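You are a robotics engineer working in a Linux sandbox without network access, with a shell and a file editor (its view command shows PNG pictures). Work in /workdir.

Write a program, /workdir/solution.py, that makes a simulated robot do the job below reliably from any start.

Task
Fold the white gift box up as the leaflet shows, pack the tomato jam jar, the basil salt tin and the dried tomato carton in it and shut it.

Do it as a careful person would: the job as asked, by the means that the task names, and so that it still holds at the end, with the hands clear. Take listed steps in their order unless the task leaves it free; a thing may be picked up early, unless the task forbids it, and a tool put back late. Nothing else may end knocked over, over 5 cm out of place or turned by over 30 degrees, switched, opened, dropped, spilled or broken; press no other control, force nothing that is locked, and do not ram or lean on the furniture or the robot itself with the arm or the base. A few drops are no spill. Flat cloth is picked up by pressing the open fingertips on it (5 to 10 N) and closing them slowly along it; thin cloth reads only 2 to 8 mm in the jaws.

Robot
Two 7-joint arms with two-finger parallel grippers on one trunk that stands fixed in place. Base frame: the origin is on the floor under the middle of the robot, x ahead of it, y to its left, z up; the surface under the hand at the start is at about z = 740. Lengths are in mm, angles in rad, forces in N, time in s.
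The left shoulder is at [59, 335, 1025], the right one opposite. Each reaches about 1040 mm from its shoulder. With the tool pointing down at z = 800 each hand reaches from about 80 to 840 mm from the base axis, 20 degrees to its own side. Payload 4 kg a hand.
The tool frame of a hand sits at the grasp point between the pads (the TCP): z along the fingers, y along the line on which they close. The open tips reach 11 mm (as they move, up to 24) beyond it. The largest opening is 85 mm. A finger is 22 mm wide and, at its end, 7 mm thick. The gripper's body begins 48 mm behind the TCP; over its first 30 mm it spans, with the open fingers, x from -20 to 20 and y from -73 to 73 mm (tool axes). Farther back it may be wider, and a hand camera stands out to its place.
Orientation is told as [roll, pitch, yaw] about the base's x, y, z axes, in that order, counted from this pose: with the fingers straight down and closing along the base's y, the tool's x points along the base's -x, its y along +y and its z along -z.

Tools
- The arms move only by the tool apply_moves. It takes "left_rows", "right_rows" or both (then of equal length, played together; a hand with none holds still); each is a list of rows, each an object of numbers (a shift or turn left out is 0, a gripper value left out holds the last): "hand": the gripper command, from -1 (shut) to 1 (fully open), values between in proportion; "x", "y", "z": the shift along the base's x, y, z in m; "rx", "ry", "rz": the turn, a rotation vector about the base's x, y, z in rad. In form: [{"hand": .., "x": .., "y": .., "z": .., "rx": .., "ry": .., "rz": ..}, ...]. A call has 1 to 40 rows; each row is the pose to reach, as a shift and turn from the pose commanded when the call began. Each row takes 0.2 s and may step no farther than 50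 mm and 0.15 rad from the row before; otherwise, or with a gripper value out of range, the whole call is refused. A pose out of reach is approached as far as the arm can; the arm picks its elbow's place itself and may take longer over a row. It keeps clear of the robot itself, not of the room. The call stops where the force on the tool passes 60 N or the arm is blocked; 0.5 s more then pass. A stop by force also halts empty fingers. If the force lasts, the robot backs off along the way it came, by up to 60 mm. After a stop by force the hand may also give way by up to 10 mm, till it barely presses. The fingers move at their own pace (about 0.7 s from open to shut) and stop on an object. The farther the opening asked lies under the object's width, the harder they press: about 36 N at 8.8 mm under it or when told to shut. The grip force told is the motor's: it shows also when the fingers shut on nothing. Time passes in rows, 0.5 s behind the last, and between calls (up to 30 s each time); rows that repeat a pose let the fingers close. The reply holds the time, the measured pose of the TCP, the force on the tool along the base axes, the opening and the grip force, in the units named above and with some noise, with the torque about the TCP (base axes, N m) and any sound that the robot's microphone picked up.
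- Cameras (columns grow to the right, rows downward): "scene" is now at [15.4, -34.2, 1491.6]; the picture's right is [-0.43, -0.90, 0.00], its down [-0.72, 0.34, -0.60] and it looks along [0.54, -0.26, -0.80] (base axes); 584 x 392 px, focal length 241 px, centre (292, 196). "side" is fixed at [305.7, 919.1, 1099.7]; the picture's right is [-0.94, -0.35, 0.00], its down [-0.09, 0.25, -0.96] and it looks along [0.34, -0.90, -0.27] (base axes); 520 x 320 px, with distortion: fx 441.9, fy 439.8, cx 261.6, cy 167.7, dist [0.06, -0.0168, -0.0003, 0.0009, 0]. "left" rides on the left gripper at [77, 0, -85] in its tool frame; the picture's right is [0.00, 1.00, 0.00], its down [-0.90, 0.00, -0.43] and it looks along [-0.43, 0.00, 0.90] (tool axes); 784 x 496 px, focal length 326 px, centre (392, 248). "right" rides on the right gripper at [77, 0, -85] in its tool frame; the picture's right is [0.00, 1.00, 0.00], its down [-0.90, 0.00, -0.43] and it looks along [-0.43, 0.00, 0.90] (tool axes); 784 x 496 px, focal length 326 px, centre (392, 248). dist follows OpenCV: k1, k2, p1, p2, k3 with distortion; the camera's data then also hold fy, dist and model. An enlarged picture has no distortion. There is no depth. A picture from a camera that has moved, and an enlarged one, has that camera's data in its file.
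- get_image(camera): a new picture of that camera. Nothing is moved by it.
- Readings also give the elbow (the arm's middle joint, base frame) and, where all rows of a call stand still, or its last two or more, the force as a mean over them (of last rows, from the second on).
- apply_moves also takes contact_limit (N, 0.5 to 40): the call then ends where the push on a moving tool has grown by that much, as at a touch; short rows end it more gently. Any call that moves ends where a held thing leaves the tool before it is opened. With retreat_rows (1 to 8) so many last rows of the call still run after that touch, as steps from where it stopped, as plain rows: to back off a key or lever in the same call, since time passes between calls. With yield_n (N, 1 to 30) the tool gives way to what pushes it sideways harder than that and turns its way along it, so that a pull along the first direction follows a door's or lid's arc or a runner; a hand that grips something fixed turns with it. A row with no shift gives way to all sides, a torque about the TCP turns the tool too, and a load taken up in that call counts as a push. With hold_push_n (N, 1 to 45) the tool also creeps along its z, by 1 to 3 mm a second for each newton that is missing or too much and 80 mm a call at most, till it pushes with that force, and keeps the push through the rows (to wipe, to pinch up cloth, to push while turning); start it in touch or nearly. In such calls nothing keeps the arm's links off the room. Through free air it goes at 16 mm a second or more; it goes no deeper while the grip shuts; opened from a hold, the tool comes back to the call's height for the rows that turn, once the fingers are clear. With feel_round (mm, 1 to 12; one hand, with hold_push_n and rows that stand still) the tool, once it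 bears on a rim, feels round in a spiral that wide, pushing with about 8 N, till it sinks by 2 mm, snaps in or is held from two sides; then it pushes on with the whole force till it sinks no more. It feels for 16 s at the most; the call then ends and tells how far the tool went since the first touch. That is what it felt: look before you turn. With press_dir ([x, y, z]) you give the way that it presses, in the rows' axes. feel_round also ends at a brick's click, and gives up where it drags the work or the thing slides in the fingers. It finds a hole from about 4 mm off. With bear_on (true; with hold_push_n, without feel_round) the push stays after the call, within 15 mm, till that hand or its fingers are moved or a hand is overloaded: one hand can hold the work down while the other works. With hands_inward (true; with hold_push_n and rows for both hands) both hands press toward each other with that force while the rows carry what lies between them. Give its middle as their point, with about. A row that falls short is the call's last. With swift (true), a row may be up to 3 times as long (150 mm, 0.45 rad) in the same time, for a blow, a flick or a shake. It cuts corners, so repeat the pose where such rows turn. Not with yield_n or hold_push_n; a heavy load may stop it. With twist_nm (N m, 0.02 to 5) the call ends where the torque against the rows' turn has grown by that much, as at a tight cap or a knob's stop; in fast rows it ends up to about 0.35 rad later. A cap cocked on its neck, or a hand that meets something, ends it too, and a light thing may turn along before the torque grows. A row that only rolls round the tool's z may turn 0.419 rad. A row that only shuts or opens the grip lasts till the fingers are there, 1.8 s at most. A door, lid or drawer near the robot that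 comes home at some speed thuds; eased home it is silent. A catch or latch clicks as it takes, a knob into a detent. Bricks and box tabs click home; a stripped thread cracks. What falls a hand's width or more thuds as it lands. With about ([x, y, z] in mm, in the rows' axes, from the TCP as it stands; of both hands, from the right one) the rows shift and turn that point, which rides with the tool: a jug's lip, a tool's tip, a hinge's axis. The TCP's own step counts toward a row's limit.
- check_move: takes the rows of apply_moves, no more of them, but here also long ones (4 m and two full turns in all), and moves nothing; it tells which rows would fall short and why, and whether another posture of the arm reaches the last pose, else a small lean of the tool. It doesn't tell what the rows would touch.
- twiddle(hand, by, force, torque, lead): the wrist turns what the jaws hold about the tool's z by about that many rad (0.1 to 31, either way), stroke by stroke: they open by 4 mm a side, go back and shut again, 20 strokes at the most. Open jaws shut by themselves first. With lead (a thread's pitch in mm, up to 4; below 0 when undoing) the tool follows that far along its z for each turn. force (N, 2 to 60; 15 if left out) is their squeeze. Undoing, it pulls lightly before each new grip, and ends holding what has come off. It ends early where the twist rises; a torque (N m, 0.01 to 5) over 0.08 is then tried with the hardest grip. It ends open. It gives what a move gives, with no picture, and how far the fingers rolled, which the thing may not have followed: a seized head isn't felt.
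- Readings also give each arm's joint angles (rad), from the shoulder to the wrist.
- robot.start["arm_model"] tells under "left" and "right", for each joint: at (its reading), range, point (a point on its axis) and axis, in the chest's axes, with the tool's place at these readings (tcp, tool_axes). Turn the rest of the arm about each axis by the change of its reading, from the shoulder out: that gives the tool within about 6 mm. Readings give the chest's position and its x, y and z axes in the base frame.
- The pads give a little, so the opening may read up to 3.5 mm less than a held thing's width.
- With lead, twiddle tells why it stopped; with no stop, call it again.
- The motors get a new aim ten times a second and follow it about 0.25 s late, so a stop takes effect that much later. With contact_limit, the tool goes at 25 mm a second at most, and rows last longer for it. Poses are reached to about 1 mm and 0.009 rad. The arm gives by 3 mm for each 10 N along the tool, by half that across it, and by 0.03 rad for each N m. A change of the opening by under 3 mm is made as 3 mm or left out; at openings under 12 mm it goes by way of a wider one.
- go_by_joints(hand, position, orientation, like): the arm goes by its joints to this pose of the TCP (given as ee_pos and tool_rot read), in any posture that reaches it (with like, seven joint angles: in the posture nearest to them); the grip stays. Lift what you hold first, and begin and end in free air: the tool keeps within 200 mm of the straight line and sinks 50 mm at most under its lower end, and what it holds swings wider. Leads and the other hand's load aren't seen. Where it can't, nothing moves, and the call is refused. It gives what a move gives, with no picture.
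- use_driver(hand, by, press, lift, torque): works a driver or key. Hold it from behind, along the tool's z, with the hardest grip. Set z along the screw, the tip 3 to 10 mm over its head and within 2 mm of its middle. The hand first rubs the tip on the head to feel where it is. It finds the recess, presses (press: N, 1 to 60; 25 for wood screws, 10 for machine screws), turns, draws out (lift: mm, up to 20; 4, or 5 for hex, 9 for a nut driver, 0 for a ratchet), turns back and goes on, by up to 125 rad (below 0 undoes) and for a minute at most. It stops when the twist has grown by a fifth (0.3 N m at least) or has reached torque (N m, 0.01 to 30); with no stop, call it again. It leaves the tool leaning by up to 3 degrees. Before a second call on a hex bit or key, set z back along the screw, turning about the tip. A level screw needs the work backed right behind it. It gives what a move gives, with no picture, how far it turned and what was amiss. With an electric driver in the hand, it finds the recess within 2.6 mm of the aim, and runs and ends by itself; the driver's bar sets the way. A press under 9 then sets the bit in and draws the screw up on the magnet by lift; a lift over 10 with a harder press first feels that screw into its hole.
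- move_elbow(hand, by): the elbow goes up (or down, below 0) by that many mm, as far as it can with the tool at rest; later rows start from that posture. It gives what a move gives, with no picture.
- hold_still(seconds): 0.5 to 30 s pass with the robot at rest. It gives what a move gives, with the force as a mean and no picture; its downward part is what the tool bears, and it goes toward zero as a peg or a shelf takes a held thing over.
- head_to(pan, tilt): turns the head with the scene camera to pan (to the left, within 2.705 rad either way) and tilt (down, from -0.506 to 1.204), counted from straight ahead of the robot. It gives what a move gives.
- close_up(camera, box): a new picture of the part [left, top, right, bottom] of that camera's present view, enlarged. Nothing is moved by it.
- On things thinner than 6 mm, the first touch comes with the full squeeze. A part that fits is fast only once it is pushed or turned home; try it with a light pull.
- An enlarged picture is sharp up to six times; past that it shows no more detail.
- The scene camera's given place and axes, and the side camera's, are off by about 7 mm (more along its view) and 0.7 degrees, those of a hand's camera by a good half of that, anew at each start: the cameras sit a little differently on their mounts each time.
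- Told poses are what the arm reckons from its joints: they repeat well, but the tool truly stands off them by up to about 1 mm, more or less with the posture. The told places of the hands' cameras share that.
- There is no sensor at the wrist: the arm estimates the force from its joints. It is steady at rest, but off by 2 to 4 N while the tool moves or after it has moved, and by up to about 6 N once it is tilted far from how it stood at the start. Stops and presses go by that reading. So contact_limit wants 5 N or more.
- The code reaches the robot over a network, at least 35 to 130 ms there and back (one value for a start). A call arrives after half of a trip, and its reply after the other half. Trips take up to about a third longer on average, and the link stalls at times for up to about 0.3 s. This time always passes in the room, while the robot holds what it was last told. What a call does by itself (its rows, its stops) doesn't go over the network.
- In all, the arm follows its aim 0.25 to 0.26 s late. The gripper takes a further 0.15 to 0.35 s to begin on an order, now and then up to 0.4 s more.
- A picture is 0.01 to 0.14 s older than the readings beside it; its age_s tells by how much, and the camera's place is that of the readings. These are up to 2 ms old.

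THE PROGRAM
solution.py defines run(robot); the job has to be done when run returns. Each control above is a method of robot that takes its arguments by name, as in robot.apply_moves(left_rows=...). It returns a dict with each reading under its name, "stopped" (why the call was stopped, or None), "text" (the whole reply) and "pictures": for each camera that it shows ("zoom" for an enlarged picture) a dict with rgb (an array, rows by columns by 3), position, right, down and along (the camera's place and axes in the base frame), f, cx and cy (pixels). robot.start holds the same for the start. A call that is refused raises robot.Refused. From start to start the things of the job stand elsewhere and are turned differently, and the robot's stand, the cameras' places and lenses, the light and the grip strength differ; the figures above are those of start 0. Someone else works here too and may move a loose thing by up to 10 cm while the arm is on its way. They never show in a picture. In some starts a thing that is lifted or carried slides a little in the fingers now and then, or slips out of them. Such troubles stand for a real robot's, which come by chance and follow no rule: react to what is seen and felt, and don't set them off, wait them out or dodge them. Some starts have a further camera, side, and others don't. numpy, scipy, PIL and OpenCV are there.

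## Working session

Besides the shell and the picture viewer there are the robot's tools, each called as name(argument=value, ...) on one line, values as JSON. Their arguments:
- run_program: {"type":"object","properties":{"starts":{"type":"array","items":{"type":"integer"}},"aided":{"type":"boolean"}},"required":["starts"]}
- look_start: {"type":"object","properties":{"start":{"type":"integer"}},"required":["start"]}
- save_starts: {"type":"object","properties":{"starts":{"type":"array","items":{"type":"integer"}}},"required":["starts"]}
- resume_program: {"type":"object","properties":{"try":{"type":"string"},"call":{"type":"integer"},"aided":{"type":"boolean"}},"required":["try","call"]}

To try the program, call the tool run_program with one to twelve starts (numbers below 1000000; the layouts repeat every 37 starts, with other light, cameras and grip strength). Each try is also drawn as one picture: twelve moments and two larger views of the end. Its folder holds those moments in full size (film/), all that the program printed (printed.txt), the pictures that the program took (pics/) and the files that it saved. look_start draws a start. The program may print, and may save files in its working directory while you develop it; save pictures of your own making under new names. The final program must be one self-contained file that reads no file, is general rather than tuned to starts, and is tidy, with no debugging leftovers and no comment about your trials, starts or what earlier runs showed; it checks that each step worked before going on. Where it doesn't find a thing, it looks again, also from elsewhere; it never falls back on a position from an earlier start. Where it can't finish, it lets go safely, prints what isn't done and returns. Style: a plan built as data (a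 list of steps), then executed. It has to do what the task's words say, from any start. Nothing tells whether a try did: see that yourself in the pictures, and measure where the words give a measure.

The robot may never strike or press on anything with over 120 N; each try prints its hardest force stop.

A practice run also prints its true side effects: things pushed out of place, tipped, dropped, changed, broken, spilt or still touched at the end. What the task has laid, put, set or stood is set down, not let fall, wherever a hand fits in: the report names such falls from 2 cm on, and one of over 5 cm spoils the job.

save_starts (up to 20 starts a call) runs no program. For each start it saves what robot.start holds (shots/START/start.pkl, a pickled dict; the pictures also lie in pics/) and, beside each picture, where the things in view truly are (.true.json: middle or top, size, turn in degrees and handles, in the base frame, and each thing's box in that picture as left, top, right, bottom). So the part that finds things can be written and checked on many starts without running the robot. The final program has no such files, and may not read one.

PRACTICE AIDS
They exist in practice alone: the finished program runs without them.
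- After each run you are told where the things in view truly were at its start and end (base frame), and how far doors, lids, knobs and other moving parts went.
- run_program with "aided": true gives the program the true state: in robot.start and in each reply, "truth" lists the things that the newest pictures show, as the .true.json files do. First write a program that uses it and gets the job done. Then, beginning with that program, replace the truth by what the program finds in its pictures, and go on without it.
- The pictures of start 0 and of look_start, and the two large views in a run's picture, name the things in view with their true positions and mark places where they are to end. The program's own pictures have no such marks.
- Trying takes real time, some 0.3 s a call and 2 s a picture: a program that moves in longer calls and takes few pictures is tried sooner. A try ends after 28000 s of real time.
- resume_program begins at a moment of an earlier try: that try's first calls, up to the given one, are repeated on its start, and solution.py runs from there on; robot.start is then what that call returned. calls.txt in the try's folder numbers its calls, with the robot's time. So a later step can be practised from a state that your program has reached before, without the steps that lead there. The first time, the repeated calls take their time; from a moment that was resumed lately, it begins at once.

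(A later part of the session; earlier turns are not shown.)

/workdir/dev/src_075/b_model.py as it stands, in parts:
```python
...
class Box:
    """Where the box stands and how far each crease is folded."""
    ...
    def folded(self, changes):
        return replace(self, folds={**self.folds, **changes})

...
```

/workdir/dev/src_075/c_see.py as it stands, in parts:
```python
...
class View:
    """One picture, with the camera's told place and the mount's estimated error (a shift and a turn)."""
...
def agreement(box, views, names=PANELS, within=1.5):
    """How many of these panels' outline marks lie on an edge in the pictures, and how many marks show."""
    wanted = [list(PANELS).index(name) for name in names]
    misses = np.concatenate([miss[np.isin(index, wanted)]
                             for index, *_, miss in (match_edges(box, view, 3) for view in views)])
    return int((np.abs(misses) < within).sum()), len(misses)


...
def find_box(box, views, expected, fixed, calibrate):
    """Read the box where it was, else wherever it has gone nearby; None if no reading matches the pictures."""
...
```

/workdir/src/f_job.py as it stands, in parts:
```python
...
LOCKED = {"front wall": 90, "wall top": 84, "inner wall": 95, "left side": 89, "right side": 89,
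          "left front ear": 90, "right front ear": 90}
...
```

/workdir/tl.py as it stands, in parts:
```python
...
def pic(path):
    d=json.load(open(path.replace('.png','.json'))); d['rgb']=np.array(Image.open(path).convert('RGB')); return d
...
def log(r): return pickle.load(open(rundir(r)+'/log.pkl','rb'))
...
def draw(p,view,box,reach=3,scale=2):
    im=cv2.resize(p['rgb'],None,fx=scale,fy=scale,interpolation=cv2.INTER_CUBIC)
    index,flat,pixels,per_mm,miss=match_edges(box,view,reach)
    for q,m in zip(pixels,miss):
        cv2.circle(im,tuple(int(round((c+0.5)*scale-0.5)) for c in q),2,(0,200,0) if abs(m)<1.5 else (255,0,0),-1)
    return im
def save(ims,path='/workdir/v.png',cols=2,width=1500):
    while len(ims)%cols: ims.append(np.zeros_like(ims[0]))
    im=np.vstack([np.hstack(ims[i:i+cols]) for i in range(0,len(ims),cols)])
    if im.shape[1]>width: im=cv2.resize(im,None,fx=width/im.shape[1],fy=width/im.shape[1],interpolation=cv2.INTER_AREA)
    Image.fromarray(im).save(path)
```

```bash
cd /workdir; cat dev/solution_075.py | sed -n 1000,1400p; cat src/mk.sh; cat src/z_dbg.py; cat t6.py; cat tl.py
```

```text
    def side(swung, opening, back=0):
        radius, lean = np.interp(swung, (30, 50), (112, 108)), np.interp(swung, (30, 60, 90), (15, 45, 50))
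        v, w = 81.5 - radius * cos(swung) + 30 * sin(swung), 1.5 + radius * sin(swung) + 30 * cos(swung)
        return finger(box, -86.5, v, w, CAMERA_BACK, 0, lean, opening, depth=14 + back)

    def pin(v, w):
        return finger(box, -8, v, w, CAMERA_OUT, 20, np.interp(v, (112, 205), (15, 0)))

    job.travel(left=pin(112, 12 + rest / 2), right=side(rest, 30, 45))
    arms.press("left", pin(112, -3), 32)
    arms.go("right", side(rest, 30), side(rest, 0), step=12, wait=4)
    if arms.pose("right").opening < 1.5:
        raise Stuck("the side isn't between the fingers")
    arms.go("right", *[side(a, 0) for a in np.linspace(rest, 32, 6)], step=6)
    arms.go("left", pin(114, 14), pin(205, 14), pin(205, -3), step=12)
    arms.go("right", *[side(a, 0) for a in range(42, 93, 10)], step=7, wait=2)
    arms.go("right", *[side(a, 0) for a in np.linspace(80, BACK_REST, 7)], step=8)
    job.box = box.folded({"back wall": BACK_REST})
    arms.go("right", side(BACK_REST, 24), wait=3)
    arms.go("right", side(BACK_REST, 24, 55), step=20, wait=0)
    arms.go("left", *way_down(job.box, pin, 205)[::-1], step=6)


def fold_flap(job, over=105):
    """Crease the lid's flap only part way: what spring is left in it holds the shut lid."""
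    arms, box = job.arms, job.box

    def edge(a, w, lean=-5):
        return finger(box, 0, a, w, CAMERA_BACK, -12, lean, edge=FACE)

    def hold(v, w):
        return finger(box, 0, v, w, CAMERA_FRONT, 12, -20)

    def arc(angle):
        return edge(crease + 30 * cos(angle), 1.5 + 30 * sin(angle), 0)

    down = way_down(box, hold, 185)
    job.travel(left=down[0], right=edge(340, 12))
    arms.go("left", *down, step=8, wait=0)
    arms.press("left", hold(185, -3), 42, brace=3 * (edge(1, 0).at - edge(0, 0).at))
    crease = lift_edge(job, "right", edge, 282.6, 39, box.folds["flap"], force=22)
    arms.go("right", *map(arc, np.linspace(75, over, 6)), step=5, wait=2)
    _, v, w = (arms.pose("right").at - edge(crease, 1.5, 0).at) @ turn("z", box.yaw)
    arms.go("right", arc(2 * over - math.degrees(math.atan2(w, v))))
    arms.go("right", arc(over), arc(90), edge(crease + 32, 32, 0), step=8)
    arms.go("left", *down[::-1], step=6, wait=0)


def under_lid(box, wall, lid, out, lean, back=0):
    """The right fingers against the lid's outer face, out from its crease, with the back wall and lid at these folds."""
    slope = wall + lid
    v, w = 81.5 + 48 * cos(wall) + out * cos(slope) + 1.5 * sin(slope), 1.5 + 48 * sin(wall) + out * sin(slope) - 1.5 * cos(slope)
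    return finger(box, 0, v, w, CAMERA_BACK, -15, lean, edge=FACE, depth=TIP - back)


def shovel_up(box, start, lid=0):
    """The way on which the right fingers slide under the lid's end and push the back wall upright."""
    if lid > 15:
        return [under_lid(box, wall, lid, 120, 35) for wall in np.linspace(start, 90, 5)]
    return ([under_lid(box, start, 0, 160, 15 + max(0, start - 10) / 2, 14)]
            + [under_lid(box, wall, 4, 154, 10 + wall / 2, 14) for wall in (14, 20, 30, 40, 50) if wall > start + 3]
            + [under_lid(box, wall, 7, out, 35) for wall, out in ((55, 136), (65, 130), (75, 125), (85, 125), (90, 125))])


def on_lid(box, lid, out, sink, lean):
    """The right fingers on the lid, out from its crease and sunk into it, with the back wall upright."""
    v, w = 81.5 - out * sin(lid) + (1.5 - sink) * cos(lid), 49.4 + out * cos(lid) + (1.5 - sink) * sin(lid)
    return finger(box, 0, v, w, CAMERA_BACK, -12, lean, edge=FACE if lean <= 90 - lid else -FACE, depth=TIP + 1.4)


def swing_lid(job):
    """The right hand swings the lid over; the left holds the tray and tucks the flap in behind the front wall."""
    arms, box = job.arms, job.box
    wall, lid, over = box.folds["back wall"], box.folds["lid"], partial(on_lid, box)

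    def at_wall(v, w, lean):
        return finger(box, 0, v, w, CAMERA_FRONT, 12, -lean, edge=FACE)

    behind = under_lid(box, wall - 12, lid, 130, 35) if lid > 15 else under_lid(box, wall - 8, 0, 195, 25, 14)
    job.travel(left=at_wall(-70, 68, 24), right=behind)
    arms.go("left", at_wall(-70, 57, 24), at_wall(-66, 45, 24), step=6)
    job.box = box.folded({"back wall": 50, "lid": 35})
    arms.go("right", *shovel_up(box, wall - 6, lid), step=12)
    arms.go("right", over(max(25, lid), 115, 1, 35), over(max(40, lid), 90, 1, 30), over(50, 60, 2, 25), over(54, 40, 2, 20), step=10)
    arms.go("left", at_wall(-72, 63, 24), at_wall(-115, 80, 8), step=12)
    arms.go("right", over(66, 40, 2, 15), step=4)
    arms.go("left", at_wall(-94, 79, 8), at_wall(-87, 68, 8), at_wall(-78, 60, 8), at_wall(-69, 56, 8), step=4, wait=2)
    arms.go("left", at_wall(-68, 42, 8), step=5)
    arms.go("right", over(66, 40, 0, 15), over(67, 110, 0, 20), step=12)
    arms.go("right", over(76, 92, 2, 16), over(81, 92, 2, 16), step=5, wait=2)
    arms.go("left", at_wall(-70, 55, 8), at_wall(-105, 62, 8), step=6)


def shut_lid(job):
    """Swing the lid over, unless it already lies in the tray's mouth, and press it home."""
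    over = partial(on_lid, job.box)
    if job.box.folds["back wall"] + job.box.folds["lid"] < 160:
        swing_lid(job)
    else:
        job.travel(left=finger(job.box, 250, 20, 170, CAMERA_OUT, 15), right=over(70, 100, -15, 10))
    job.arms.go("right", over(90, 100, 2.5, 10), step=4, wait=2)
    job.arms.go("right", over(90, 100, -10, 10), over(90, -100, -190, 10), step=15)


# ---------------------------------------------------------------- steps: packing

SHOULDER = SHOULDERS["right"]
STEEPEST_IN_BOX = 30
OVER_GOODS, OVER_WALL = 46, 66


class Grip(NamedTuple):
    """How the right hand takes a good: leaning back from the direction yaw, with the fingers closing across it."""
    good: Good
    yaw: float
    lean: float
    width: float
    spread: float

    def pose(self, x, y, yaw, lift):
        """The hand with the good's foot at (x, y), lift above the table, and the fingers spread wider than the good."""
        tip = max(5 + 11 * sin(self.lean), self.good.height - 22)
        return finger(Box(x, y, yaw), 0, 0, tip + lift, CAMERA_OUT, -self.lean, opening=min(85, self.width + self.spread), depth=22)

    def at(self, place, lift, back=0):
        pose = self.pose(*place[:2], self.yaw, lift)
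        return pose.shifted(-back * pose.axes[:, 2])

    def hovering(self, place):
        """The hand drawn back from the good, so that its camera sees all of it past the fingers."""
        pose = self.at(place, 8, 95)
        return pose.shifted(-20 * pose.axes[:, 0])

    def fits_box(self):
        return self.width == self.good.width and self.lean <= STEEPEST_IN_BOX


def choose_grip(job, good, place):
    """The most upright grip in reach, with the open fingers clear of the goods and the tray, and the arm of the wall."""
    away = math.degrees(math.atan2(place[1] - SHOULDER[1], place[0] - SHOULDER[0]))
    spread = 24
    if job.floor(place):
        ways, spread = [(job.box.yaw + good.oblong * wrap(place[2] - job.box.yaw, 180), good.width)], 12
    elif good.oblong:
        ways = [(wrap(place[2] + 90 * k), (good.width, good.length)[k % 2]) for k in range(4)]
    else:
        ways = [(away + off, good.width) for off in range(-80, 81, 20)]

    def cost(grip):
        pose = grip.at(place, 0)
        if abs(grip.yaw) > 115 + 25 * (grip.yaw > 0) or np.linalg.norm(grip.at(place, OVER_WALL).wrist() - SHOULDER) > REACH - 8:
            return math.inf
        fingers = [pose.at[:2] + s * (pose.opening / 2 + 6) * pose.axes[:2, 1] for s in (1, -1)]
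        gaps = [np.linalg.norm(f - there[:2]) - other.length / 2 for other, there in job.places.items()
                if other is not good for f in fingers]
        gap = min(29, *gaps, *(abs(np.abs(job.in_box_axes(f)).max() - 85) for f in fingers))
        walled = max(0, SHOULDER[1] + 60 - grip.hovering(place).wrist()[1])
        return grip.lean + 0.05 * abs(grip.yaw - away - 20) - 4 * gap + 0.01 * walled ** 2 + 100 * (not grip.fits_box())

    grip = min((Grip(good, yaw, lean, width, spread) for yaw, width in ways for lean in range(15, 61, 3)), key=cost)
    if cost(grip) == math.inf:
        raise Stuck(f"the {good.name} is out of reach")
    return grip


def hunt(job, good):
    """Look for a good that isn't where it was: with the head, and with the hands from several places."""
    for x, y, yaw in ((480, -160, 0), (700, -160, 10), (job.box.x, job.box.y, 90), (420, 40, 40), (680, 60, 40)):
        job.arms.travel({"right": finger(Box(x, y, yaw), 0, 0, 190, CAMERA_OUT, -25, opening=60)}, job.clear_height())
        for camera in ("right", "scene", "left"):
            place = job.sight(good, camera)
            if place is not None:
                return place
    raise Stuck(f"the {good.name} is nowhere to be seen")


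def grip_force(arms):
    readings = []
    for _ in range(3):
        arms.call("hold_still", seconds=0.5)
        readings.append(arms.state["right_gripper_force"])
    return np.mean(readings)


def pick(job, good):
    """Hover over the good until the picture shows it right under the fingers, then take it no harder than it needs."""
    arms = job.arms
    place = job.places.pop(good, None)
    for _ in range(5):
        if place is None:
            place = hunt(job, good)
        grip = choose_grip(job, good, place)
        near_box = max(arms.aim["right"].at[1], place[1]) > job.box.y - 150
        arms.travel({"right": grip.hovering(place)}, job.clear_height() if near_box else 70)
        before, place = place, job.sight(good, "right")
        if place is not None and np.linalg.norm((place - before)[:2]) < 20 and abs(wrap(place[2] - before[2], 180)) < 25:
            break
    else:
        raise Stuck(f"the {good.name} doesn't stay in view")
    job.places[good], floor = place, job.floor(place)
    grip = grip._replace(yaw=grip.yaw + good.oblong * wrap(place[2] - grip.yaw, 90))
    arms.go("right", grip.at(place, floor, 52), step=25, wait=0)
    arms.go("right", grip.at(place, floor), step=5, contact_limit=8)
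    for squeeze in good.squeezes:
        grip = grip._replace(spread=-squeeze)
        with suppress(Lost):
            arms.go("right", grip.at(place, floor), wait=3)
        if grip_force(arms) > good.force:
            return grip, place
        arms.go("right", grip._replace(spread=8).at(place, floor), wait=3)
    raise Stuck(f"the {good.name} isn't between the fingers")


def set_down(job, grip, place):
    arms, floor = job.arms, job.floor(place)
    arms.go("right", grip.at(place, floor + 14), step=12, wait=0)
    arms.go("right", grip.at(place, floor), step=4)
    opened = grip._replace(spread=9)
    arms.go("right", opened.at(place, floor), wait=3)
    arms.go("right", opened.at(place, floor, 50), opened.hovering(place), step=20)


def carry(job, grip, place, way):
    """Carry the held good through the way's (x, y, yaw, lift) and set it down under the last.

    If the arm is held up, the good goes back to where it stood; if it slips out, it is sought under the hand.
    """
    arms = job.arms
    poses = [grip.at(place, way[0][3])]
    for point in way:
        poses += turning("right", poses[-1], grip.pose(*point))
    try:
        arms.go("right", poses[0], step=15, wait=0)
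        arms.go("right", *poses, step=25, airborne=True)
    except Lost:
        job.places[grip.good] = vec(*arms.pose("right").at[:2], place[2])
        raise
    except Stuck:
        arms.mind_elbow()
        arms.go("right", *turning("right", arms.aim["right"], grip.at(place, OVER_WALL)), step=15, airborne=True)
        set_down(job, grip, place)
        raise
    x, y, yaw, _ = way[-1]
    job.places[grip.good] = vec(x, y, yaw + 90 * (grip.width != grip.good.width) if grip.good.oblong else 0)
    set_down(job, grip._replace(yaw=yaw), way[-1])


def free_spot(job, good):
    """A place on the table within easy reach, clear of the other goods and the tray."""
    others = [place[:2] for other, place in job.places.items() if other is not good] + [vec(job.box.x, job.box.y - 60)]
    spots = [vec(x, y) for x in (520, 600, 680) for y in (-170, -100, -30)]
    return max(spots, key=lambda spot: min(min(np.linalg.norm(spot - other), 130) for other in others) + spot[0] / 100)


def pack(job, good):
    """Take the good to its spot, straight in over the right side. One that can't be taken so is first set down nearer."""
    box = job.box

    def over(u, lift):
        return (*box.at(u, good.spot[1], 0)[:2], box.yaw, lift)

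    job.travel(left=finger(box, 250, 20, 170, CAMERA_OUT, 15))
    grip, place = pick(job, good)
    if not grip.fits_box() and not job.floor(place):
        carry(job, grip, place, [(*free_spot(job, good), 0, OVER_GOODS)])
        grip, place = pick(job, good)
    approach = [over(-190, OVER_GOODS), over(-145, OVER_WALL), over(good.spot[0], OVER_WALL)]
    carry(job, grip, place, [over(good.spot[0], 14)] if job.floor(place) else approach)
    place = job.sight(good, "right")
    if place is not None:
        job.places[good] = place
        if np.linalg.norm(job.in_box_axes(place) - good.spot) < 12:
            job.packed[good] = job.places.pop(good)


# ---------------------------------------------------------------- the plan

class Step(NamedTuple):
    """act is tried until done holds. After each try the box is looked at, unless expected (the folds it should leave) is None."""
    name: str
    act: Callable
    done: Callable
    expected: dict = None
    tries: int = 4


def folds_within(ranges):
    return lambda job: all(low <= job.box.folds[name] <= high for name, (low, high) in ranges.items())


def rolled(job):
    return job.box.folds["wall top"] + job.box.folds["inner wall"]


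def side_step(hand):
    return Step(f"fold up the {hand} side", partial(fold_side, hand=hand), folds_within({f"{hand} side": (68, 105)}),
                {f"{hand} side": 81, f"{hand} front ear": -30, f"{hand} back ear": -30}, tries=8)


def ear_step(hand, end, over):
    name = f"{hand} {'front' if end < 0 else 'back'} ear"
    return Step(f"fold in the {name}", partial(fold_ear, hand=hand, end=end, over=over), folds_within({name: (72, 110)}), {name: 90})


def wing_step(hand):
    name = f"{hand} wing"
    return Step(f"crease the {name}", partial(fold_wing, hand=hand), folds_within({name: (84, 110)}), {name: 92}, tries=8)


def shift_step(name, to_x):
    return Step(name, partial(shift_tray, to_x=to_x), partial(tray_at, to_x=to_x), {})


def lid_is_shut(job):
    return job.box.folds["back wall"] > 82 and job.box.folds["back wall"] + job.box.folds["lid"] > 177


PLAN = [
    Step("find the blank", survey, lambda job: job.found),
    Step("slide the blank to the work place", drag_blank, blank_in_place, tries=12),
    Step("check the hand cameras", calibrate, lambda job: job.calibrated),
    *[side_step(hand) for hand in HANDS],
    *[ear_step(hand, -1, 172) for hand in HANDS],
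    Step("crease the inner wall", curl_inner_wall, lambda job: rolled(job) > 15, {"inner wall": 32}),
    Step("roll the front wall in", roll_front, lambda job: job.locked, {"front wall": 45}),
    *[ear_step(hand, 1, 175) for hand in HANDS],
    Step("find the table's edge", find_table_edge, lambda job: job.table_edge is not None),
    shift_step("bring the lid onto the table", flap_work_x),
    Step("fold the back wall", fold_back, folds_within({"back wall": (11, 95)}), {"back wall": BACK_REST, "lid": 0}),
    *[wing_step(hand) for hand in HANDS],
    Step("crease the flap", fold_flap, folds_within({"flap": (40, 100)}), {"flap": 50}),
    shift_step("bring the tray near", lambda job: LID_WORK_X),
    *[Step(f"pack the {good.name}", partial(pack, good=good), lambda job, good=good: good in job.packed, {}, 6) for good in GOODS],
    Step("shut the lid", shut_lid, lid_is_shut, {"back wall": 88, "lid": 92, "flap": 88}),
]


def carry_out(job, step):
    for _ in range(step.tries):
        if step.done(job):
            break
        expected = step.expected
        try:
            step.act(job)
        except Stuck as trouble:
            print(f"{step.name}: {trouble}")
            job.arms.back_off()
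            expected = expected or ({} if job.found else None)
        if expected is not None:
            job.look(expected)
    return step.done(job)


def run(robot):
    job = Job(robot)
    for index, step in enumerate(PLAN):
        try:
            done = carry_out(job, step)
        except Stuck as trouble:
            print(f"{step.name}: {trouble}")
            done = False
        if not done:
            print("Not done:", "; ".join(left.name for left in PLAN[index:]))
            return
    print("The box is folded, packed and shut.")
#!/bin/bash
# mk.sh final | mk.sh dbg [python line to append] | mk.sh res RUN CALL [python line]
cd /workdir/src; cat [a-i]_*.py > ../solution.py
if [ "$1" != final ]; then cat z_dbg.py >> ../solution.py; fi
if [ "$1" = dbg ]; then echo "$2" >> ../solution.py; fi
if [ "$1" = res ]; then python3 - "$2" "$3" >> ../solution.py <<'P'
import pickle,sys,glob,base64
log=pickle.load(open((glob.glob(f'/workdir/runs/{sys.argv[1]}/log.pkl')+glob.glob(f'/workdir/runs/{sys.argv[1]}_*/log.pkl'))[0],'rb'))
e=[e for e in log if e[0]=='step' and e[1]==int(sys.argv[2])][0]
print(f"import base64\nRESUME = pickle.loads(base64.b64decode({base64.b64encode(pickle.dumps((e[3],e[2])))!r}))\nDBG['n'] = {e[1]}")
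P
echo "$4" >> ../solution.py; fi
python3 -m py_compile ../solution.py; python3 -m pyflakes ../solution.py 2>/dev/null | head


# ================= DEBUG LAYER =================
import pickle, time, sys
ABBR = {"left side": "LS", "right side": "RS", "left front ear": "LFE", "right front ear": "RFE", "left back ear": "LBE", "right back ear": "RBE", "front wall": "FW", "wall top": "WT", "inner wall": "IW", "back wall": "BW", "lid": "LID", "flap": "FL", "left wing": "LW", "right wing": "RW"}
DBG = {"folds": dict.fromkeys(CREASES, 0.0), "pose": None, "log": [], "shown": dict.fromkeys(CREASES, 0.0), "job": None, "n": 0, "goods": {}}
LOGF = open("moves.txt", "w", buffering=1); STEPF = open("steps.txt", "w", buffering=1)
def _mine(n):
    n = n.replace("white gift box ", "").replace("lid wing", "wing").replace("lid flap", "flap")
    return n.replace("left", "R#").replace("right", "left").replace("R#", "right")
def _truth(r):
    for t in r.get("truth") or []:
        if t["name"] == "white gift box":
            d = 81.5 * (1 - cos(t["tilt"]))
            DBG["pose"] = (t["centre"][0] + d * sin(t["yaw"]), t["centre"][1] - d * cos(t["yaw"]), t["yaw"], t["tilt"])
        elif "now" in t: DBG["folds"][_mine(t["name"])] = t["now"]
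        elif "gift" not in t["name"] and "centre" in t: DBG["goods"][t["name"]] = (*t["centre"], t.get("yaw"), t.get("tilt"))
class Spy:
    def __init__(self, robot): self.r, self.start, self.Refused = robot, robot.start, robot.Refused
    def __getattr__(self, name):
        def f(**kw):
            r = getattr(self.r, name)(**kw); _truth(r); DBG["n"] += 1
            if name == "get_image": DBG["log"].append(("pic", DBG["n"], kw["camera"], DBG["pose"], dict(DBG["folds"]), dict(DBG["goods"])))
            if "time_s" in r: DBG["t"] = r["time_s"]; DBG["r"] = r
            return r
        return f
def _line(arms, tag):
    r = arms.state; box = DBG["job"].box
    s = f"{DBG['n']} t={r['time_s']} {tag}"
    for h in HANDS:
        p = arms.pose(h); f = vec(*r[h + "_contact_force"]) @ turn("z", box.yaw)
        s += f" {h[0].upper()}{np.round(box.local(p.at + p.axes[:, 2] * TIP), 1).tolist()} e{np.linalg.norm(arms.lag(h)):.1f} f{np.round(f).astype(int).tolist()}" + (f" o{p.opening:.1f}/{r[h + '_gripper_force']:.0f}" if p.opening > 1 else "")
    s += f" elb{r['right_elbow'][1]:.0f}"
    if DBG["pose"]: s += " box%.0f,%.0f,%.0f,%.0f" % DBG["pose"]
    for n in CREASES:
        if abs(DBG["folds"][n] - DBG["shown"][n]) >= 1.5: s += f" {ABBR[n]}={DBG['folds'][n]:.0f}"; DBG["shown"][n] = DBG["folds"][n]
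    extra = [l[:200] for l in r["text"].split("\n") if not any(l.startswith(k) for k in ("time_s", "left_", "right_", "chest", "head", "stops so far", "left joints", "right joints"))]
    print(s.replace(", ", ","), *extra, file=LOGF)
    extra = [e for e in extra if "hardest" not in e]
    if any("heard" not in e for e in extra): print("  !", DBG["n"], tag, *extra)
_move = Arms.move
def _m(self, *a, **k):
    f = sys._getframe(1)
    while f.f_code.co_name in ("go", "travel"): f = f.f_back
    try: _move(self, *a, **k)
    finally: _line(self, f"{f.f_code.co_name}:{f.f_lineno}")
Arms.move = _m
_look = Job.look
def _l(self, expected=None, outlook=OVER_TRAY):
    before, t0 = self.box, time.process_time()
    try: views = _look(self, expected, outlook)
    finally: DBG["log"].append(("look", DBG["n"], (before.x, before.y, before.yaw, before.folds), expected, {k: v.copy() for k, v in self.mounts.items()}))
    b = self.box; s = f"  look {b.x:.0f},{b.y:.0f},{b.yaw:.1f} " + " ".join(f"{ABBR[n]}={b.folds[n]:.0f}" for n in expected or {})
    if DBG["pose"]:
        s += f" err {b.x - DBG['pose'][0]:.1f},{b.y - DBG['pose'][1]:.1f},{wrap(b.yaw - DBG['pose'][2]):.1f}"
        bad = {n: DBG["folds"][n] for n in CREASES if abs(b.folds[n] - DBG["folds"][n]) > 5}
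        s += "".join(f" {ABBR[n]}:{b.folds[n]:.0f}!{v:.0f}" for n, v in bad.items())
        if OVERRIDE: self.box = b.folded(bad)
    s += " ag%d/%d" % agreement(b, views)
    print(s, file=LOGF)
    DBG["last"] = s
    return views
Job.look = _l
_carry = carry_out
def carry_out(job, step):
    DBG["job"] = job; DBG["last"] = ""; n0 = DBG["n"]; count = [0]
    print("==", step.name, file=LOGF)
    def act(j): count[0] += 1; step.act(j)
    try: return _carry(job, step._replace(act=act))
    finally:
        print(f"{DBG['n']} t={DBG.get('t', 0):.0f} {step.name[-18:]} x{count[0]}{DBG['last']}", file=STEPF)
        state = {k: v for k, v in job.__dict__.items() if k not in ("robot", "arms", "box", "places", "packed")}
        state.update(box=(job.box.x, job.box.y, job.box.yaw, job.box.folds), places={g.name: p for g, p in job.places.items()}, packed={g.name: p for g, p in job.packed.items()},
                     aim={h: tuple(p) for h, p in job.arms.aim.items()})
        DBG["log"].append(("step", DBG["n"], step.name, pickle.loads(pickle.dumps(state))))
        pickle.dump(DBG["log"], open("log.pkl", "wb"))
_run = run
def run(robot):
    global PLAN
    _truth(robot.start)
    if RESUME:
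        state, name = RESUME
        init = Job.__init__
        def patched(self, robot):
            init(self, robot); s = dict(state)
            self.box = Box(*s.pop("box")); by = {g.name: g for g in GOODS}
            self.places = {by[k]: v for k, v in s.pop("places").items()}; self.packed = {by[k]: v for k, v in s.pop("packed").items()}
            self.arms.aim = {h: Pose(*p) for h, p in s.pop("aim").items()}; self.__dict__.update(s)
            DBG["folds"].update(self.box.folds); DBG["shown"].update(self.box.folds)
        Job.__init__ = patched
        PLAN = PLAN[[s.name for s in PLAN].index(name) + 1:]
    if UNTIL: PLAN = PLAN[:[s.name for s in PLAN].index(UNTIL) + 1]
    _run(Spy(robot))
OVERRIDE, RESUME, UNTIL = True, None, None
from tl import *
D='runs/075_start27/pics/'
mounts={h:np.zeros(6) for h in HANDS}
def V(*ns): 
    out=[]
    for n in ns:
        p=glob.glob(D+f'{n:03d}_*.png')[0]; cam=p.split('_')[-1][:-4]; q=pic(p); v=View(cam,q,mounts[cam]); v.p=q; out.append(v)
    return out
box=search_box(Box(485,175,90),V(26,27),60,20)[0]
box=fit_box(box,V(26,27),{},calibrate=True)
box=fit_box(box,V(30,31,34,35,38,39),{},calibrate=True,rounds=ROUNDS[:1]+ROUNDS)
box=Box(570,171,90).folded({**LOCKED,'left back ear':92,'right back ear':92,'back wall':20,'lid':0,'left wing':92,'right wing':92})
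box=find_box(box,V(269,270),{'right wing':92},LOCKED,False)
def show(b): print(round(b.x,1),round(b.y,1),round(b.yaw,1),{k:round(b.folds[k],1) for k in ('back wall','lid','flap','left wing','right wing')})
show(box)
ims=[]
for ns in ((301,302),(316,317),(331,332)):
    vs=V(*ns); prev=box
    f=fit_box(prev.folded({'flap':50}),vs,{n:8 for n in CREASES if n not in LOCKED and (n=='flap' or abs(prev.folds[n])>5)}); print('first fit'); show(f); print(agreement(f,vs,['flap']))
    box=find_box(prev,vs,{'flap':50},LOCKED,False); show(box); print(agreement(box,vs,['flap']),agreement(box,vs))
    print([(a,agreement(box.folded({'flap':a}),vs,['flap'],2.0)) for a in range(0,100,8)])
    if ns[0]==301: ims=[draw(v.p,v,box,scale=1)[:400] for v in vs]
save(ims,width=1568)
import pickle,json,glob,sys,os,numpy as np,cv2,time
from PIL import Image
src="".join(open(f).read() for f in sorted(glob.glob('/workdir/src/[a-i]_*.py')))
exec(src)
def pic(path):
    d=json.load(open(path.replace('.png','.json'))); d['rgb']=np.array(Image.open(path).convert('RGB')); return d
def rundir(r): return glob.glob(f'/workdir/runs/{r[0]:03d}_start{r[1]}' if isinstance(r,tuple) else f'/workdir/runs/{int(r):03d}_*')[0]
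def log(r): return pickle.load(open(rundir(r)+'/log.pkl','rb'))
def pics(r):
    """list of (n, camera, pose, folds, goods, path)"""
    L=[e for e in log(r) if e[0]=='pic']
    P=sorted(glob.glob(rundir(r)+'/pics/*.png'),key=lambda p:int(os.path.basename(p).split('_')[0]))
    return L,P[-len(L):]
def draw(p,view,box,reach=3,scale=2):
    im=cv2.resize(p['rgb'],None,fx=scale,fy=scale,interpolation=cv2.INTER_CUBIC)
    index,flat,pixels,per_mm,miss=match_edges(box,view,reach)
    for q,m in zip(pixels,miss):
        cv2.circle(im,tuple(int(round((c+0.5)*scale-0.5)) for c in q),2,(0,200,0) if abs(m)<1.5 else (255,0,0),-1)
    return im
def save(ims,path='/workdir/v.png',cols=2,width=1500):
    while len(ims)%cols: ims.append(np.zeros_like(ims[0]))
    im=np.vstack([np.hstack(ims[i:i+cols]) for i in range(0,len(ims),cols)])
    if im.shape[1]>width: im=cv2.resize(im,None,fx=width/im.shape[1],fy=width/im.shape[1],interpolation=cv2.INTER_AREA)
    Image.fromarray(im).save(path)
```

```bash
cd /workdir; cp dev/solution_075.py solution.py; ls runs/076_start2225 runs/076_start2225/pics; cat runs/076_start2225/moves.txt | cut -c1-220 | head -60; cat runs/076_start2225/printed.txt | head -30
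```

```text
runs/076_start2225:
calls.txt
film
film.png
log.pkl
moves.txt
pics
printed.txt
solution.py
steps.txt

runs/076_start2225/pics:
281_right.json
281_right.png
283_left.json
283_left.png
284_right.json
284_right.png
298_left.json
298_left.png
299_right.json
299_right.png
313_left.json
313_left.png
314_right.json
314_right.png
328_left.json
328_left.png
329_right.json
329_right.png
343_left.json
343_left.png
344_right.json
344_right.png
358_left.json
358_left.png
359_right.json
359_right.png
373_left.json
373_left.png
374_right.json
374_right.png
== look at flat flap
240 t=484.0 views_of_box:681 L[80.5,183.9,165.0] e0.7 f[0,-1,1] R[-79.6,185.9,164.9] e0.6 f[-2,0,2] elb-153 box565,171,90,0 WT=82 LID=-1 LW=93 RW=93
  look 563,173,90.7 FL=36 err -1.9,1.9,0.7 FL:36!0 ag401/489
== crease the flap
244 t=495.4 fold_flap:1041 L[0.7,177.4,51.6] e0.9 f[1,-1,2] R[0.8,351.1,13.0] e0.8 f[0,2,1] elb-103 box565,171,90,0 IW=97
245 t=497.2 fold_flap:1042 L[1.0,185.1,11.5] e1.1 f[-1,-2,2] R[0.9,350.9,13.3] e0.9 f[0,1,1] elb-103 box565,171,90,18
246 t=498.7 press:593 L[1.0,184.8,6.0] e9.1 f[2,2,24] R[0.8,351.1,13.4] e0.9 f[0,2,1] elb-103 box564,171,90,21
247 t=500.1 press:599 L[1.1,184.8,5.6] e17.2 f[3,0,42] R[0.8,351.3,13.5] e1.0 f[0,1,1] elb-103 box564,171,90,21
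248 t=502.4 lift_edge:824 L[1.1,184.8,5.6] e17.2 f[3,1,42] R[0.9,313.6,25.1] e0.9 f[-1,2,0] elb-120 box564,171,90,21
249 t=505.0 fold_flap:1045 L[1.1,184.8,5.6] e17.2 f[3,1,41] R[1.0,285.8,31.0] e1.1 f[-2,1,1] elb-118 box564,171,90,21
250 t=506.0 fold_flap:1047 L[1.1,184.8,5.6] e17.2 f[3,1,42] R[1.1,285.7,31.2] e1.3 f[-2,1,0] elb-118 box564,171,90,21
251 t=508.1 fold_flap:1048 L[1.1,184.8,5.6] e17.2 f[3,0,42] R[0.8,325.5,32.1] e0.8 f[-1,-2,1] elb-109 box564,171,90,21
252 t=511.3 fold_flap:1049 L[0.8,176.5,52.3] e0.9 f[0,0,0] R[0.9,325.0,32.0] e1.0 f[-1,-2,1] elb-109 box564,171,90,13
254 t=522.0 views_of_box:681 L[80.6,182.0,165.3] e0.8 f[0,-2,1] R[-79.1,183.8,164.3] e1.4 f[-2,0,1] elb-150 box565,171,90,0
  look 563,173,90.7 FL=33 err -1.7,1.9,0.7 FL:33!0 ag421/485
258 t=533.3 fold_flap:1041 L[1.1,175.8,54.9] e1.3 f[0,-1,2] R[0.4,351.3,12.9] e0.5 f[-1,1,1] elb-102 box565,171,90,0
259 t=535.2 fold_flap:1042 L[0.6,185.3,11.3] e1.0 f[-1,-1,2] R[0.4,351.1,13.2] e0.5 f[-1,1,1] elb-102 box565,171,90,20
260 t=536.6 press:593 L[0.8,184.5,6.1] e9.2 f[3,1,24] R[0.3,351.4,13.3] e0.6 f[-1,1,1] elb-102 box564,171,90,23
261 t=538.0 press:599 L[0.8,184.5,5.8] e17.6 f[4,1,42] R[0.3,351.5,13.4] e0.7 f[-1,1,1] elb-102 box564,171,90,23
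262 t=539.5 lift_edge:834 L[0.8,184.5,5.8] e17.6 f[4,1,42] R[0.8,341.8,22.9] e1.2 f[0,1,-1] elb-109 box564,171,90,23
263 t=541.7 lift_edge:836 L[0.8,184.5,5.8] e17.6 f[4,1,42] R[0.4,313.1,14.9] e0.6 f[0,2,1] elb-113 box564,171,90,23
264 t=543.2 back_off:642 L[0.8,184.3,6.4] e0.6 f[-1,-1,5] R[1.5,313.0,15.3] e1.2 f[0,1,1] elb-112 box564,171,90,23
265 t=544.2 back_off:642 L[0.8,184.4,6.4] e0.6 f[-1,-1,5] R[1.4,313.0,15.2] e1.0 f[0,2,1] elb-112 box564,171,90,23
266 t=546.2 back_off:642 L[12.4,168.5,51.8] e0.9 f[-1,-1,0] R[-8.8,308.5,64.5] e1.5 f[-1,1,0] elb-144 box565,171,90,7
268 t=556.7 views_of_box:681 L[80.1,183.0,164.8] e0.8 f[2,-2,0] R[-79.1,184.0,165.3] e1.3 f[-1,1,0] elb-149 box565,171,90,0 BW=23
  look 563,173,90.6 FL=33 err -1.7,1.8,0.6 FL:33!0 ag425/493
272 t=568.0 fold_flap:1041 L[0.9,175.7,56.3] e1.2 f[0,-2,1] R[0.6,351.1,13.1] e0.7 f[-1,0,0] elb-102 box565,171,90,0
273 t=569.9 fold_flap:1042 L[1.2,185.0,11.6] e1.3 f[0,-1,3] R[0.6,351.0,13.4] e0.7 f[-1,0,0] elb-103 box565,171,90,20
274 t=571.3 press:593 L[1.4,184.7,6.0] e9.2 f[4,2,25] R[0.6,351.2,13.5] e0.8 f[-1,0,0] elb-103 box564,171,90,23
275 t=572.8 press:599 L[1.4,184.8,5.7] e17.4 f[6,1,44] R[0.5,351.3,13.5] e0.8 f[-1,0,0] elb-103 box564,171,90,23
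276 t=574.2 lift_edge:834 L[1.4,184.8,5.7] e17.4 f[5,1,43] R[0.6,341.6,22.3] e0.7 f[-1,1,0] elb-109 box564,171,90,23
277 t=576.6 lift_edge:836 L[1.4,184.8,5.7] e17.4 f[5,1,43] R[0.9,313.2,15.3] e1.0 f[1,0,0] elb-112 box564,171,90,23
278 t=578.0 back_off:642 L[1.4,184.7,6.6] e0.9 f[-1,-1,5] R[1.1,312.9,15.2] e0.4 f[1,1,0] elb-112 box564,171,90,23
279 t=579.1 back_off:642 L[1.5,184.7,6.7] e1.0 f[-2,-1,5] R[1.0,312.8,15.2] e0.4 f[1,1,0] elb-112 box564,171,90,23
280 t=581.1 back_off:642 L[13.1,168.1,51.7] e1.2 f[-1,0,-1] R[-8.8,308.1,64.7] e1.3 f[-1,1,-1] elb-144 box565,171,90,8
282 t=591.8 views_of_box:681 L[80.6,182.7,164.7] e0.8 f[1,-1,2] R[-79.2,184.0,165.3] e1.0 f[-1,0,0] elb-153 box565,171,90,0
  look 564,173,90.7 FL=32 err -1.5,1.9,0.7 FL:32!0 ag410/492
286 t=603.1 fold_flap:1041 L[0.6,175.0,56.6] e0.8 f[-1,-1,2] R[1.1,350.8,12.9] e1.1 f[-1,1,2] elb-102 box565,171,90,0
287 t=604.9 fold_flap:1042 L[0.9,184.6,11.7] e1.0 f[0,0,2] R[1.0,350.7,13.3] e1.1 f[-1,1,2] elb-102 box565,171,90,20
288 t=606.4 press:593 L[0.8,184.4,5.8] e8.9 f[2,3,24] R[1.0,350.9,13.4] e1.1 f[-1,1,2] elb-102 box565,171,90,24
289 t=607.8 press:599 L[0.8,184.3,5.5] e16.6 f[3,2,42] R[0.9,351.0,13.4] e1.0 f[-1,1,2] elb-102 box565,171,90,24
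290 t=609.2 lift_edge:834 L[0.8,184.3,5.5] e16.6 f[3,2,43] R[1.1,341.3,21.9] e1.1 f[-2,1,0] elb-109 box565,171,90,24
291 t=611.5 lift_edge:836 L[0.8,184.3,5.5] e16.6 f[3,2,43] R[0.7,313.4,14.2] e1.0 f[-1,1,2] elb-114 box565,171,90,24
292 t=612.9 back_off:642 L[0.8,184.4,6.2] e0.9 f[-1,0,6] R[1.7,313.0,14.6] e1.1 f[-2,1,1] elb-113 box565,171,90,24
293 t=613.9 back_off:642 L[0.8,184.4,6.2] e0.9 f[-1,0,6] R[1.8,313.0,14.7] e1.2 f[-1,1,1] elb-113 box565,171,90,24
294 t=616.0 back_off:642 L[12.4,168.1,51.5] e0.9 f[-1,-1,0] R[-8.5,308.2,63.3] e1.5 f[-1,0,1] elb-143 box565,171,90,8
296 t=626.4 views_of_box:681 L[80.7,182.8,164.8] e0.9 f[0,-1,0] R[-78.9,184.0,165.6] e1.6 f[-2,1,1] elb-151 box565,171,90,0
  look 564,173,90.6 FL=32 err -1.5,1.6,0.6 FL:32!0 ag431/484
300 t=637.7 fold_flap:1041 L[0.5,174.6,56.7] e0.8 f[1,-2,2] R[1.3,350.4,12.9] e1.4 f[-1,0,2] elb-102 box565,171,90,0
301 t=639.5 fold_flap:1042 L[0.6,184.5,12.0] e0.8 f[0,-1,3] R[1.3,350.3,13.2] e1.4 f[-1,0,2] elb-102 box565,171,90,20
302 t=641.0 press:593 L[0.8,184.5,6.1] e9.2 f[3,1,24] R[1.2,350.6,13.3] e1.2 f[-1,0,2] elb-102 box565,171,90,24
303 t=642.4 press:599 L[0.8,184.6,5.8] e17.5 f[3,0,42] R[1.2,350.7,13.4] e1.3 f[-1,0,2] elb-102 box565,171,90,24
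304 t=643.8 lift_edge:834 L[0.8,184.6,5.8] e17.5 f[3,0,42] R[0.8,341.3,23.0] e1.4 f[-1,1,1] elb-110 box565,171,90,24
305 t=646.1 lift_edge:836 L[0.8,184.6,5.8] e17.5 f[3,0,43] R[0.6,313.2,15.4] e1.0 f[-1,2,0] elb-114 box565,171,90,24
306 t=647.5 back_off:642 L[0.9,184.5,6.7] e0.9 f[-2,-2,5] R[1.6,312.5,15.2] e1.2 f[-2,2,1] elb-114 box565,171,90,24
307 t=648.5 back_off:642 L[0.9,184.5,6.7] e0.9 f[-2,-2,5] R[1.6,312.4,15.3] e1.3 f[-1,2,0] elb-114 box565,171,90,24
308 t=650.6 back_off:642 L[12.7,168.1,51.8] e1.2 f[-1,-1,0] R[-9.1,308.3,64.6] e1.2 f[-1,0,0] elb-144 box565,171,90,8
310 t=661.1 views_of_box:681 L[80.4,182.9,164.8] e0.5 f[1,-2,1] R[-78.5,184.4,165.4] e1.8 f[-2,1,1] elb-152 box565,171,90,0
  look 564,173,90.7 FL=31 err -1.3,1.6,0.7 FL:31!0 ag427/490
314 t=672.5 fold_flap:1041 L[0.7,174.4,56.9] e0.8 f[0,-1,2] R[0.7,350.4,13.1] e1.0 f[-1,1,2] elb-103 box565,171,90,0
crease the flap: the fingertip isn't on the panel's edge
crease the flap: the fingertip isn't on the panel's edge
crease the flap: the fingertip isn't on the panel's edge
crease the flap: the fingertip isn't on the panel's edge
crease the flap: the fingertip isn't on the panel's edge
Not done: crease the flap; bring the tray near
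```

```bash
cd /workdir; cat > t7.py <<'E'
from tl import *
D='runs/076_start2225/pics/'
L=log((76,2225))
looks=[e for e in L if e[0]=='look']
e=looks[0]; mounts=e[4]
def V(*ns):
    out=[]
    for n in ns:
        p=glob.glob(D+f'{n:03d}_*.png')[0]; cam=p.split('_')[-1][:-4]; q=pic(p); v=View(cam,q,mounts[cam].copy()); v.p=q; out.append(v)
    return out
prev=Box(*e[2][:3],e[2][3]); print(prev)
vs=V(283,284)
box=find_box(prev,vs,{'flap':50},LOCKED,False)
print(box)
print([(a,agreement(box.folded({'flap':a}),vs,['flap'],2.0)) for a in range(0,100,8)])
b0=find_box(prev,vs,{},LOCKED,False); print(b0)
print([(a,agreement(b0.folded({'flap':a}),vs,['flap'],2.0)) for a in range(0,100,8)], agreement(b0,vs),agreement(box,vs))
save([draw(v.p,v,b,scale=1) for b in (box,b0) for v in vs],width=1568)
E
python3 t7.py
```

```text
Box(x=np.float64(564.6222166954182), y=np.float64(172.07652770417306), yaw=np.float64(90.80985494607414), folds={'front wall': 90, 'wall top': 84, 'inner wall': 95, 'back wall': np.float64(21.79178582110691), 'lid': np.float64(-2.417681952482848), 'flap': 0.0, 'left side': 89, 'left front ear': 90, 'left back ear': np.float64(90.03826465319717), 'left wing': np.float64(95.02557790844907), 'right side': 89, 'right front ear': 90, 'right back ear': np.float64(89.02328968797978), 'right wing': np.float64(94.25251200320616)})
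Box(x=np.float64(563.1210198132816), y=np.float64(172.94074753261583), yaw=np.float64(90.7409338680773), folds={'front wall': 90, 'wall top': 84, 'inner wall': 95, 'back wall': np.float64(22.700721930585782), 'lid': np.float64(-2.417681952482848), 'flap': np.float64(36.15994501260687), 'left side': 89, 'left front ear': 90, 'left back ear': np.float64(92.74538403331972), 'left wing': np.float64(93.6901806603501), 'right side': 89, 'right front ear': 90, 'right back ear': np.float64(93.41211040134844), 'right wing': np.float64(92.42303389566445)})
[(0, (29, 61)), (8, (10, 59)), (16, (4, 55)), (24, (4, 55)), (32, (36, 53)), (40, (34, 51)), (48, (1, 49)), (56, (0, 47)), (64, (0, 43)), (72, (0, 43)), (80, (0, 42)), (88, (0, 47)), (96, (0, 15))]
Box(x=np.float64(563.9399955903775), y=np.float64(172.83466583600992), yaw=np.float64(90.667944391996), folds={'front wall': 90, 'wall top': 84, 'inner wall': 95, 'back wall': np.float64(21.944230411226034), 'lid': np.float64(-2.417681952482848), 'flap': 0.0, 'left side': 89, 'left front ear': 90, 'left back ear': np.float64(91.70090075829168), 'left wing': np.float64(95.21039424577002), 'right side': 89, 'right front ear': 90, 'right back ear': np.float64(92.44588741459926), 'right wing': np.float64(93.82040837917606)})
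[(0, (61, 61)), (8, (42, 59)), (16, (34, 57)), (24, (43, 56)), (32, (38, 54)), (40, (2, 51)), (48, (2, 49)), (56, (2, 47)), (64, (1, 45)), (72, (0, 44)), (80, (0, 43)), (88, (0, 46)), (96, (0, 0))] (441, 499) (401, 489)
```

View /workdir/v.png

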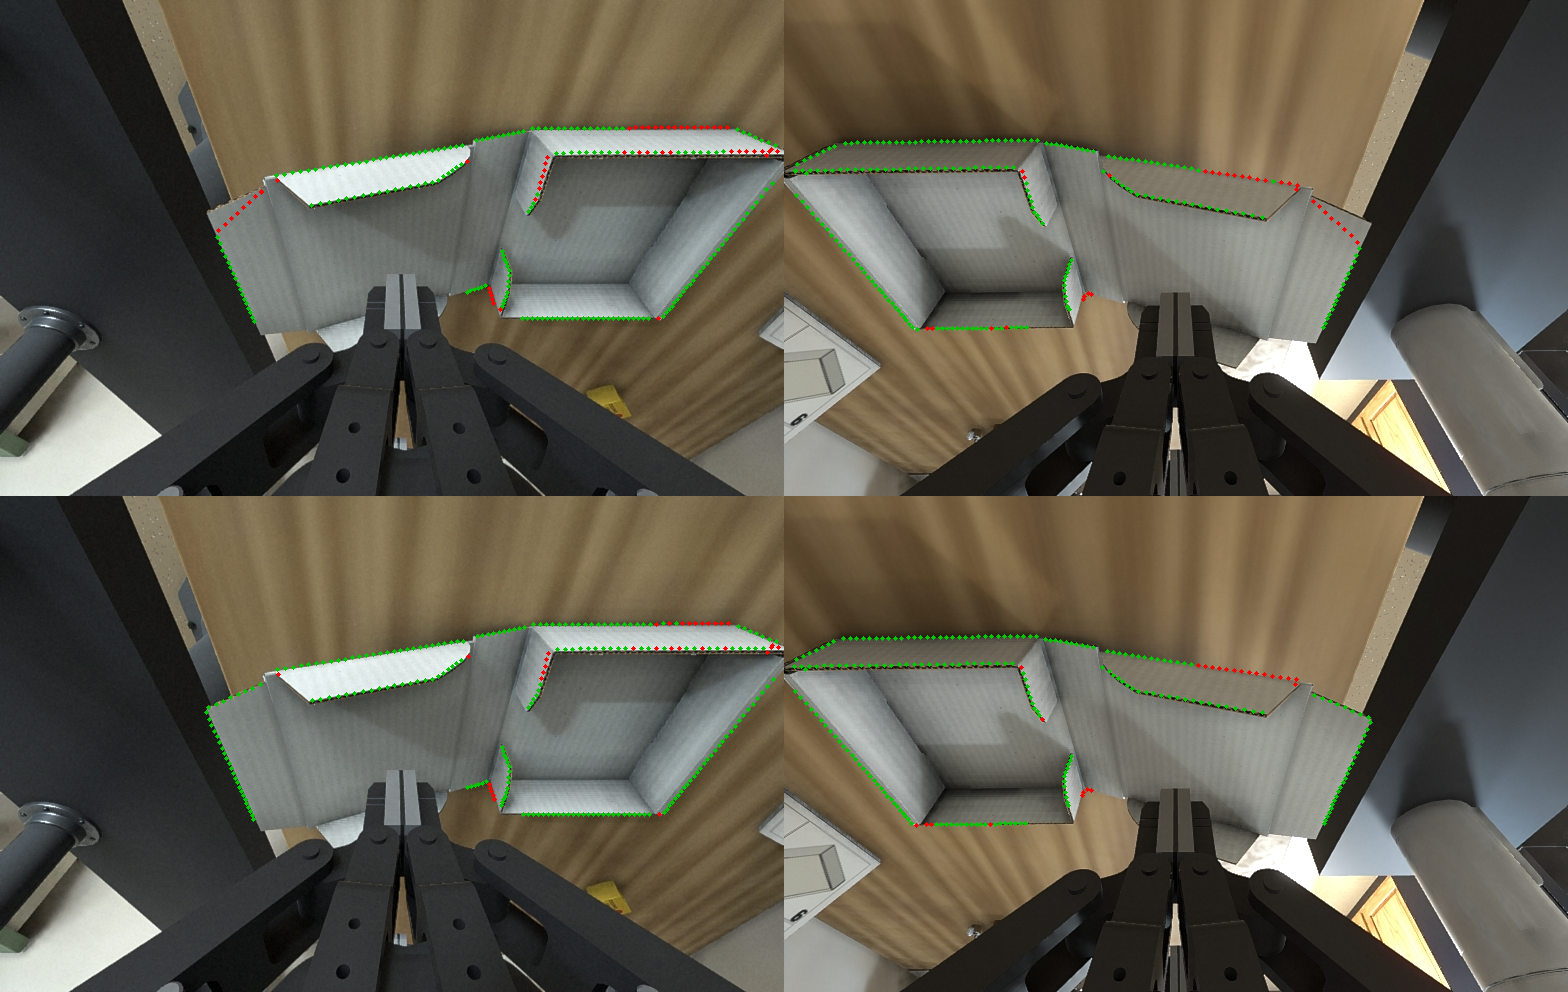

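```bash
cd /workdir; nproc; ls runs | tail -60 | tr '\n' ' '; echo; cat t5.py | head -60; for r in runs/074_*; do echo $r $(ls $r/pics | wc -l); done
```

```text
2
064_start135 064_start137 065_start149595 065_start151127 065_start155004 065_start17736 065_start217508 065_start225518 065_start282384 065_start284503 065_start31562 065_start321481 065_start68762 065_start95222 066_start95222 067_start95222 068_start1012 068_start1052 068_start1092 068_start1131 068_start1172 068_start740 068_start778 068_start816 068_start855 068_start895 068_start934 068_start973 069_start895 070_start895 071_start895 072_start1172 072_start778 072_start895 072_start934 072_start973 073_start1172 074_start2223 074_start2225 074_start2226 074_start2228 074_start2230 074_start2232 074_start2234 074_start2235 074_start2237 074_start2238 074_start2240 074_start2242 075_start27 075_start28 075_start29 075_start30 075_start31 075_start32 075_start33 075_start34 075_start35 075_start36 076_start2225 
from t2 import *
def one(r):
    L,P=pics(r); out=[]
    lg=[e for e in log(r) if e[0]=='look']; mounts=lg[-1][4]
    looks={n for e in lg for n in (e[1],e[1]-1)}
    for e,p in zip(L,P):
        if e[1] in looks and e[1]<200 or 12<e[1]<70 or e[4]['lid']>20: continue
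        v=View(e[2],pic(p),mounts[e[2]] if e[1]>12 else np.zeros(6))
        for good in GOODS:
            g=e[5].get(good.name)
            if g is None: continue
            inbox=g[2]>TABLE+good.height/2+1.5
            c=vec(*g[:3]); px=v.project(c); d=(c-v.eye())@v.axes[2]
            if c[2]>TABLE+30: continue
            vis=40<px[0]<v.blue.shape[1]-40 and 40<px[1]<(240 if e[2]!='scene' else 380) and d>50
            res=None
            if e[1]<=12: res=find_good(good,v)
            else:
                box=Box(*e[3][:3])
                for f in (CARD,0):
                    q=find_good(good,v,TABLE+f)
                    if q is not None and (CARD if np.abs(box.local(vec(*q[:2],TABLE))[:2]).max()<84 else 0)==f: res=q; break
            err=-1 if res is None else np.hypot(*(res[:2]-c[:2]))
            out.append((r[1],e[1],('left','right','scene').index(e[2]),GOODS.index(good),inbox,vis,d,err,0 if res is None or good is not CARTON else wrap(res[2]-g[3],180)))
    return out
if __name__=='__main__':
    rs=[(int(d.split('/')[-1][:3]),int(d.split('start')[1])) for a in sys.argv[1:] for d in sorted(glob.glob(f'/workdir/runs/{a}*'))]
    with Pool(4) as p: o=np.array([x for r in p.map(one,rs) for x in r],float)
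    np.save('/tmp/goods.npy',o)
    for k,good in enumerate(GOODS):
        for name,m in (('near table',(o[:,6]<250)&(o[:,4]==0)&(o[:,2]==1)),('near box',(o[:,6]<250)&(o[:,4]==1)&(o[:,2]==1)),('far table',(o[:,6]>250)&(o[:,4]==0)&(o[:,2]<2)),('far box',(o[:,6]>250)&(o[:,4]==1)&(o[:,2]<2)),('scene',o[:,2]==2)):
            m=m&(o[:,3]==k)&(o[:,5]==1); f=m&(o[:,7]>=0)
            if f.any(): print(good.name[-6:],name,m.sum(),'missed',(m&~f).sum(),'err',np.round(np.percentile(o[f,7],[50,95,100]),1),'yaw',np.abs(o[f,8]).max())
        m=(o[:,3]==k)&(o[:,7]>35); print('   false',m.sum(),o[m][:8,[0,1,2,7]].astype(int).tolist())
runs/074_start2223 142
runs/074_start2225 128
runs/074_start2226 124
runs/074_start2228 120
runs/074_start2230 120
runs/074_start2232 142
runs/074_start2234 136
runs/074_start2235 120
runs/074_start2237 136
runs/074_start2238 154
runs/074_start2240 124
runs/074_start2242 120
```

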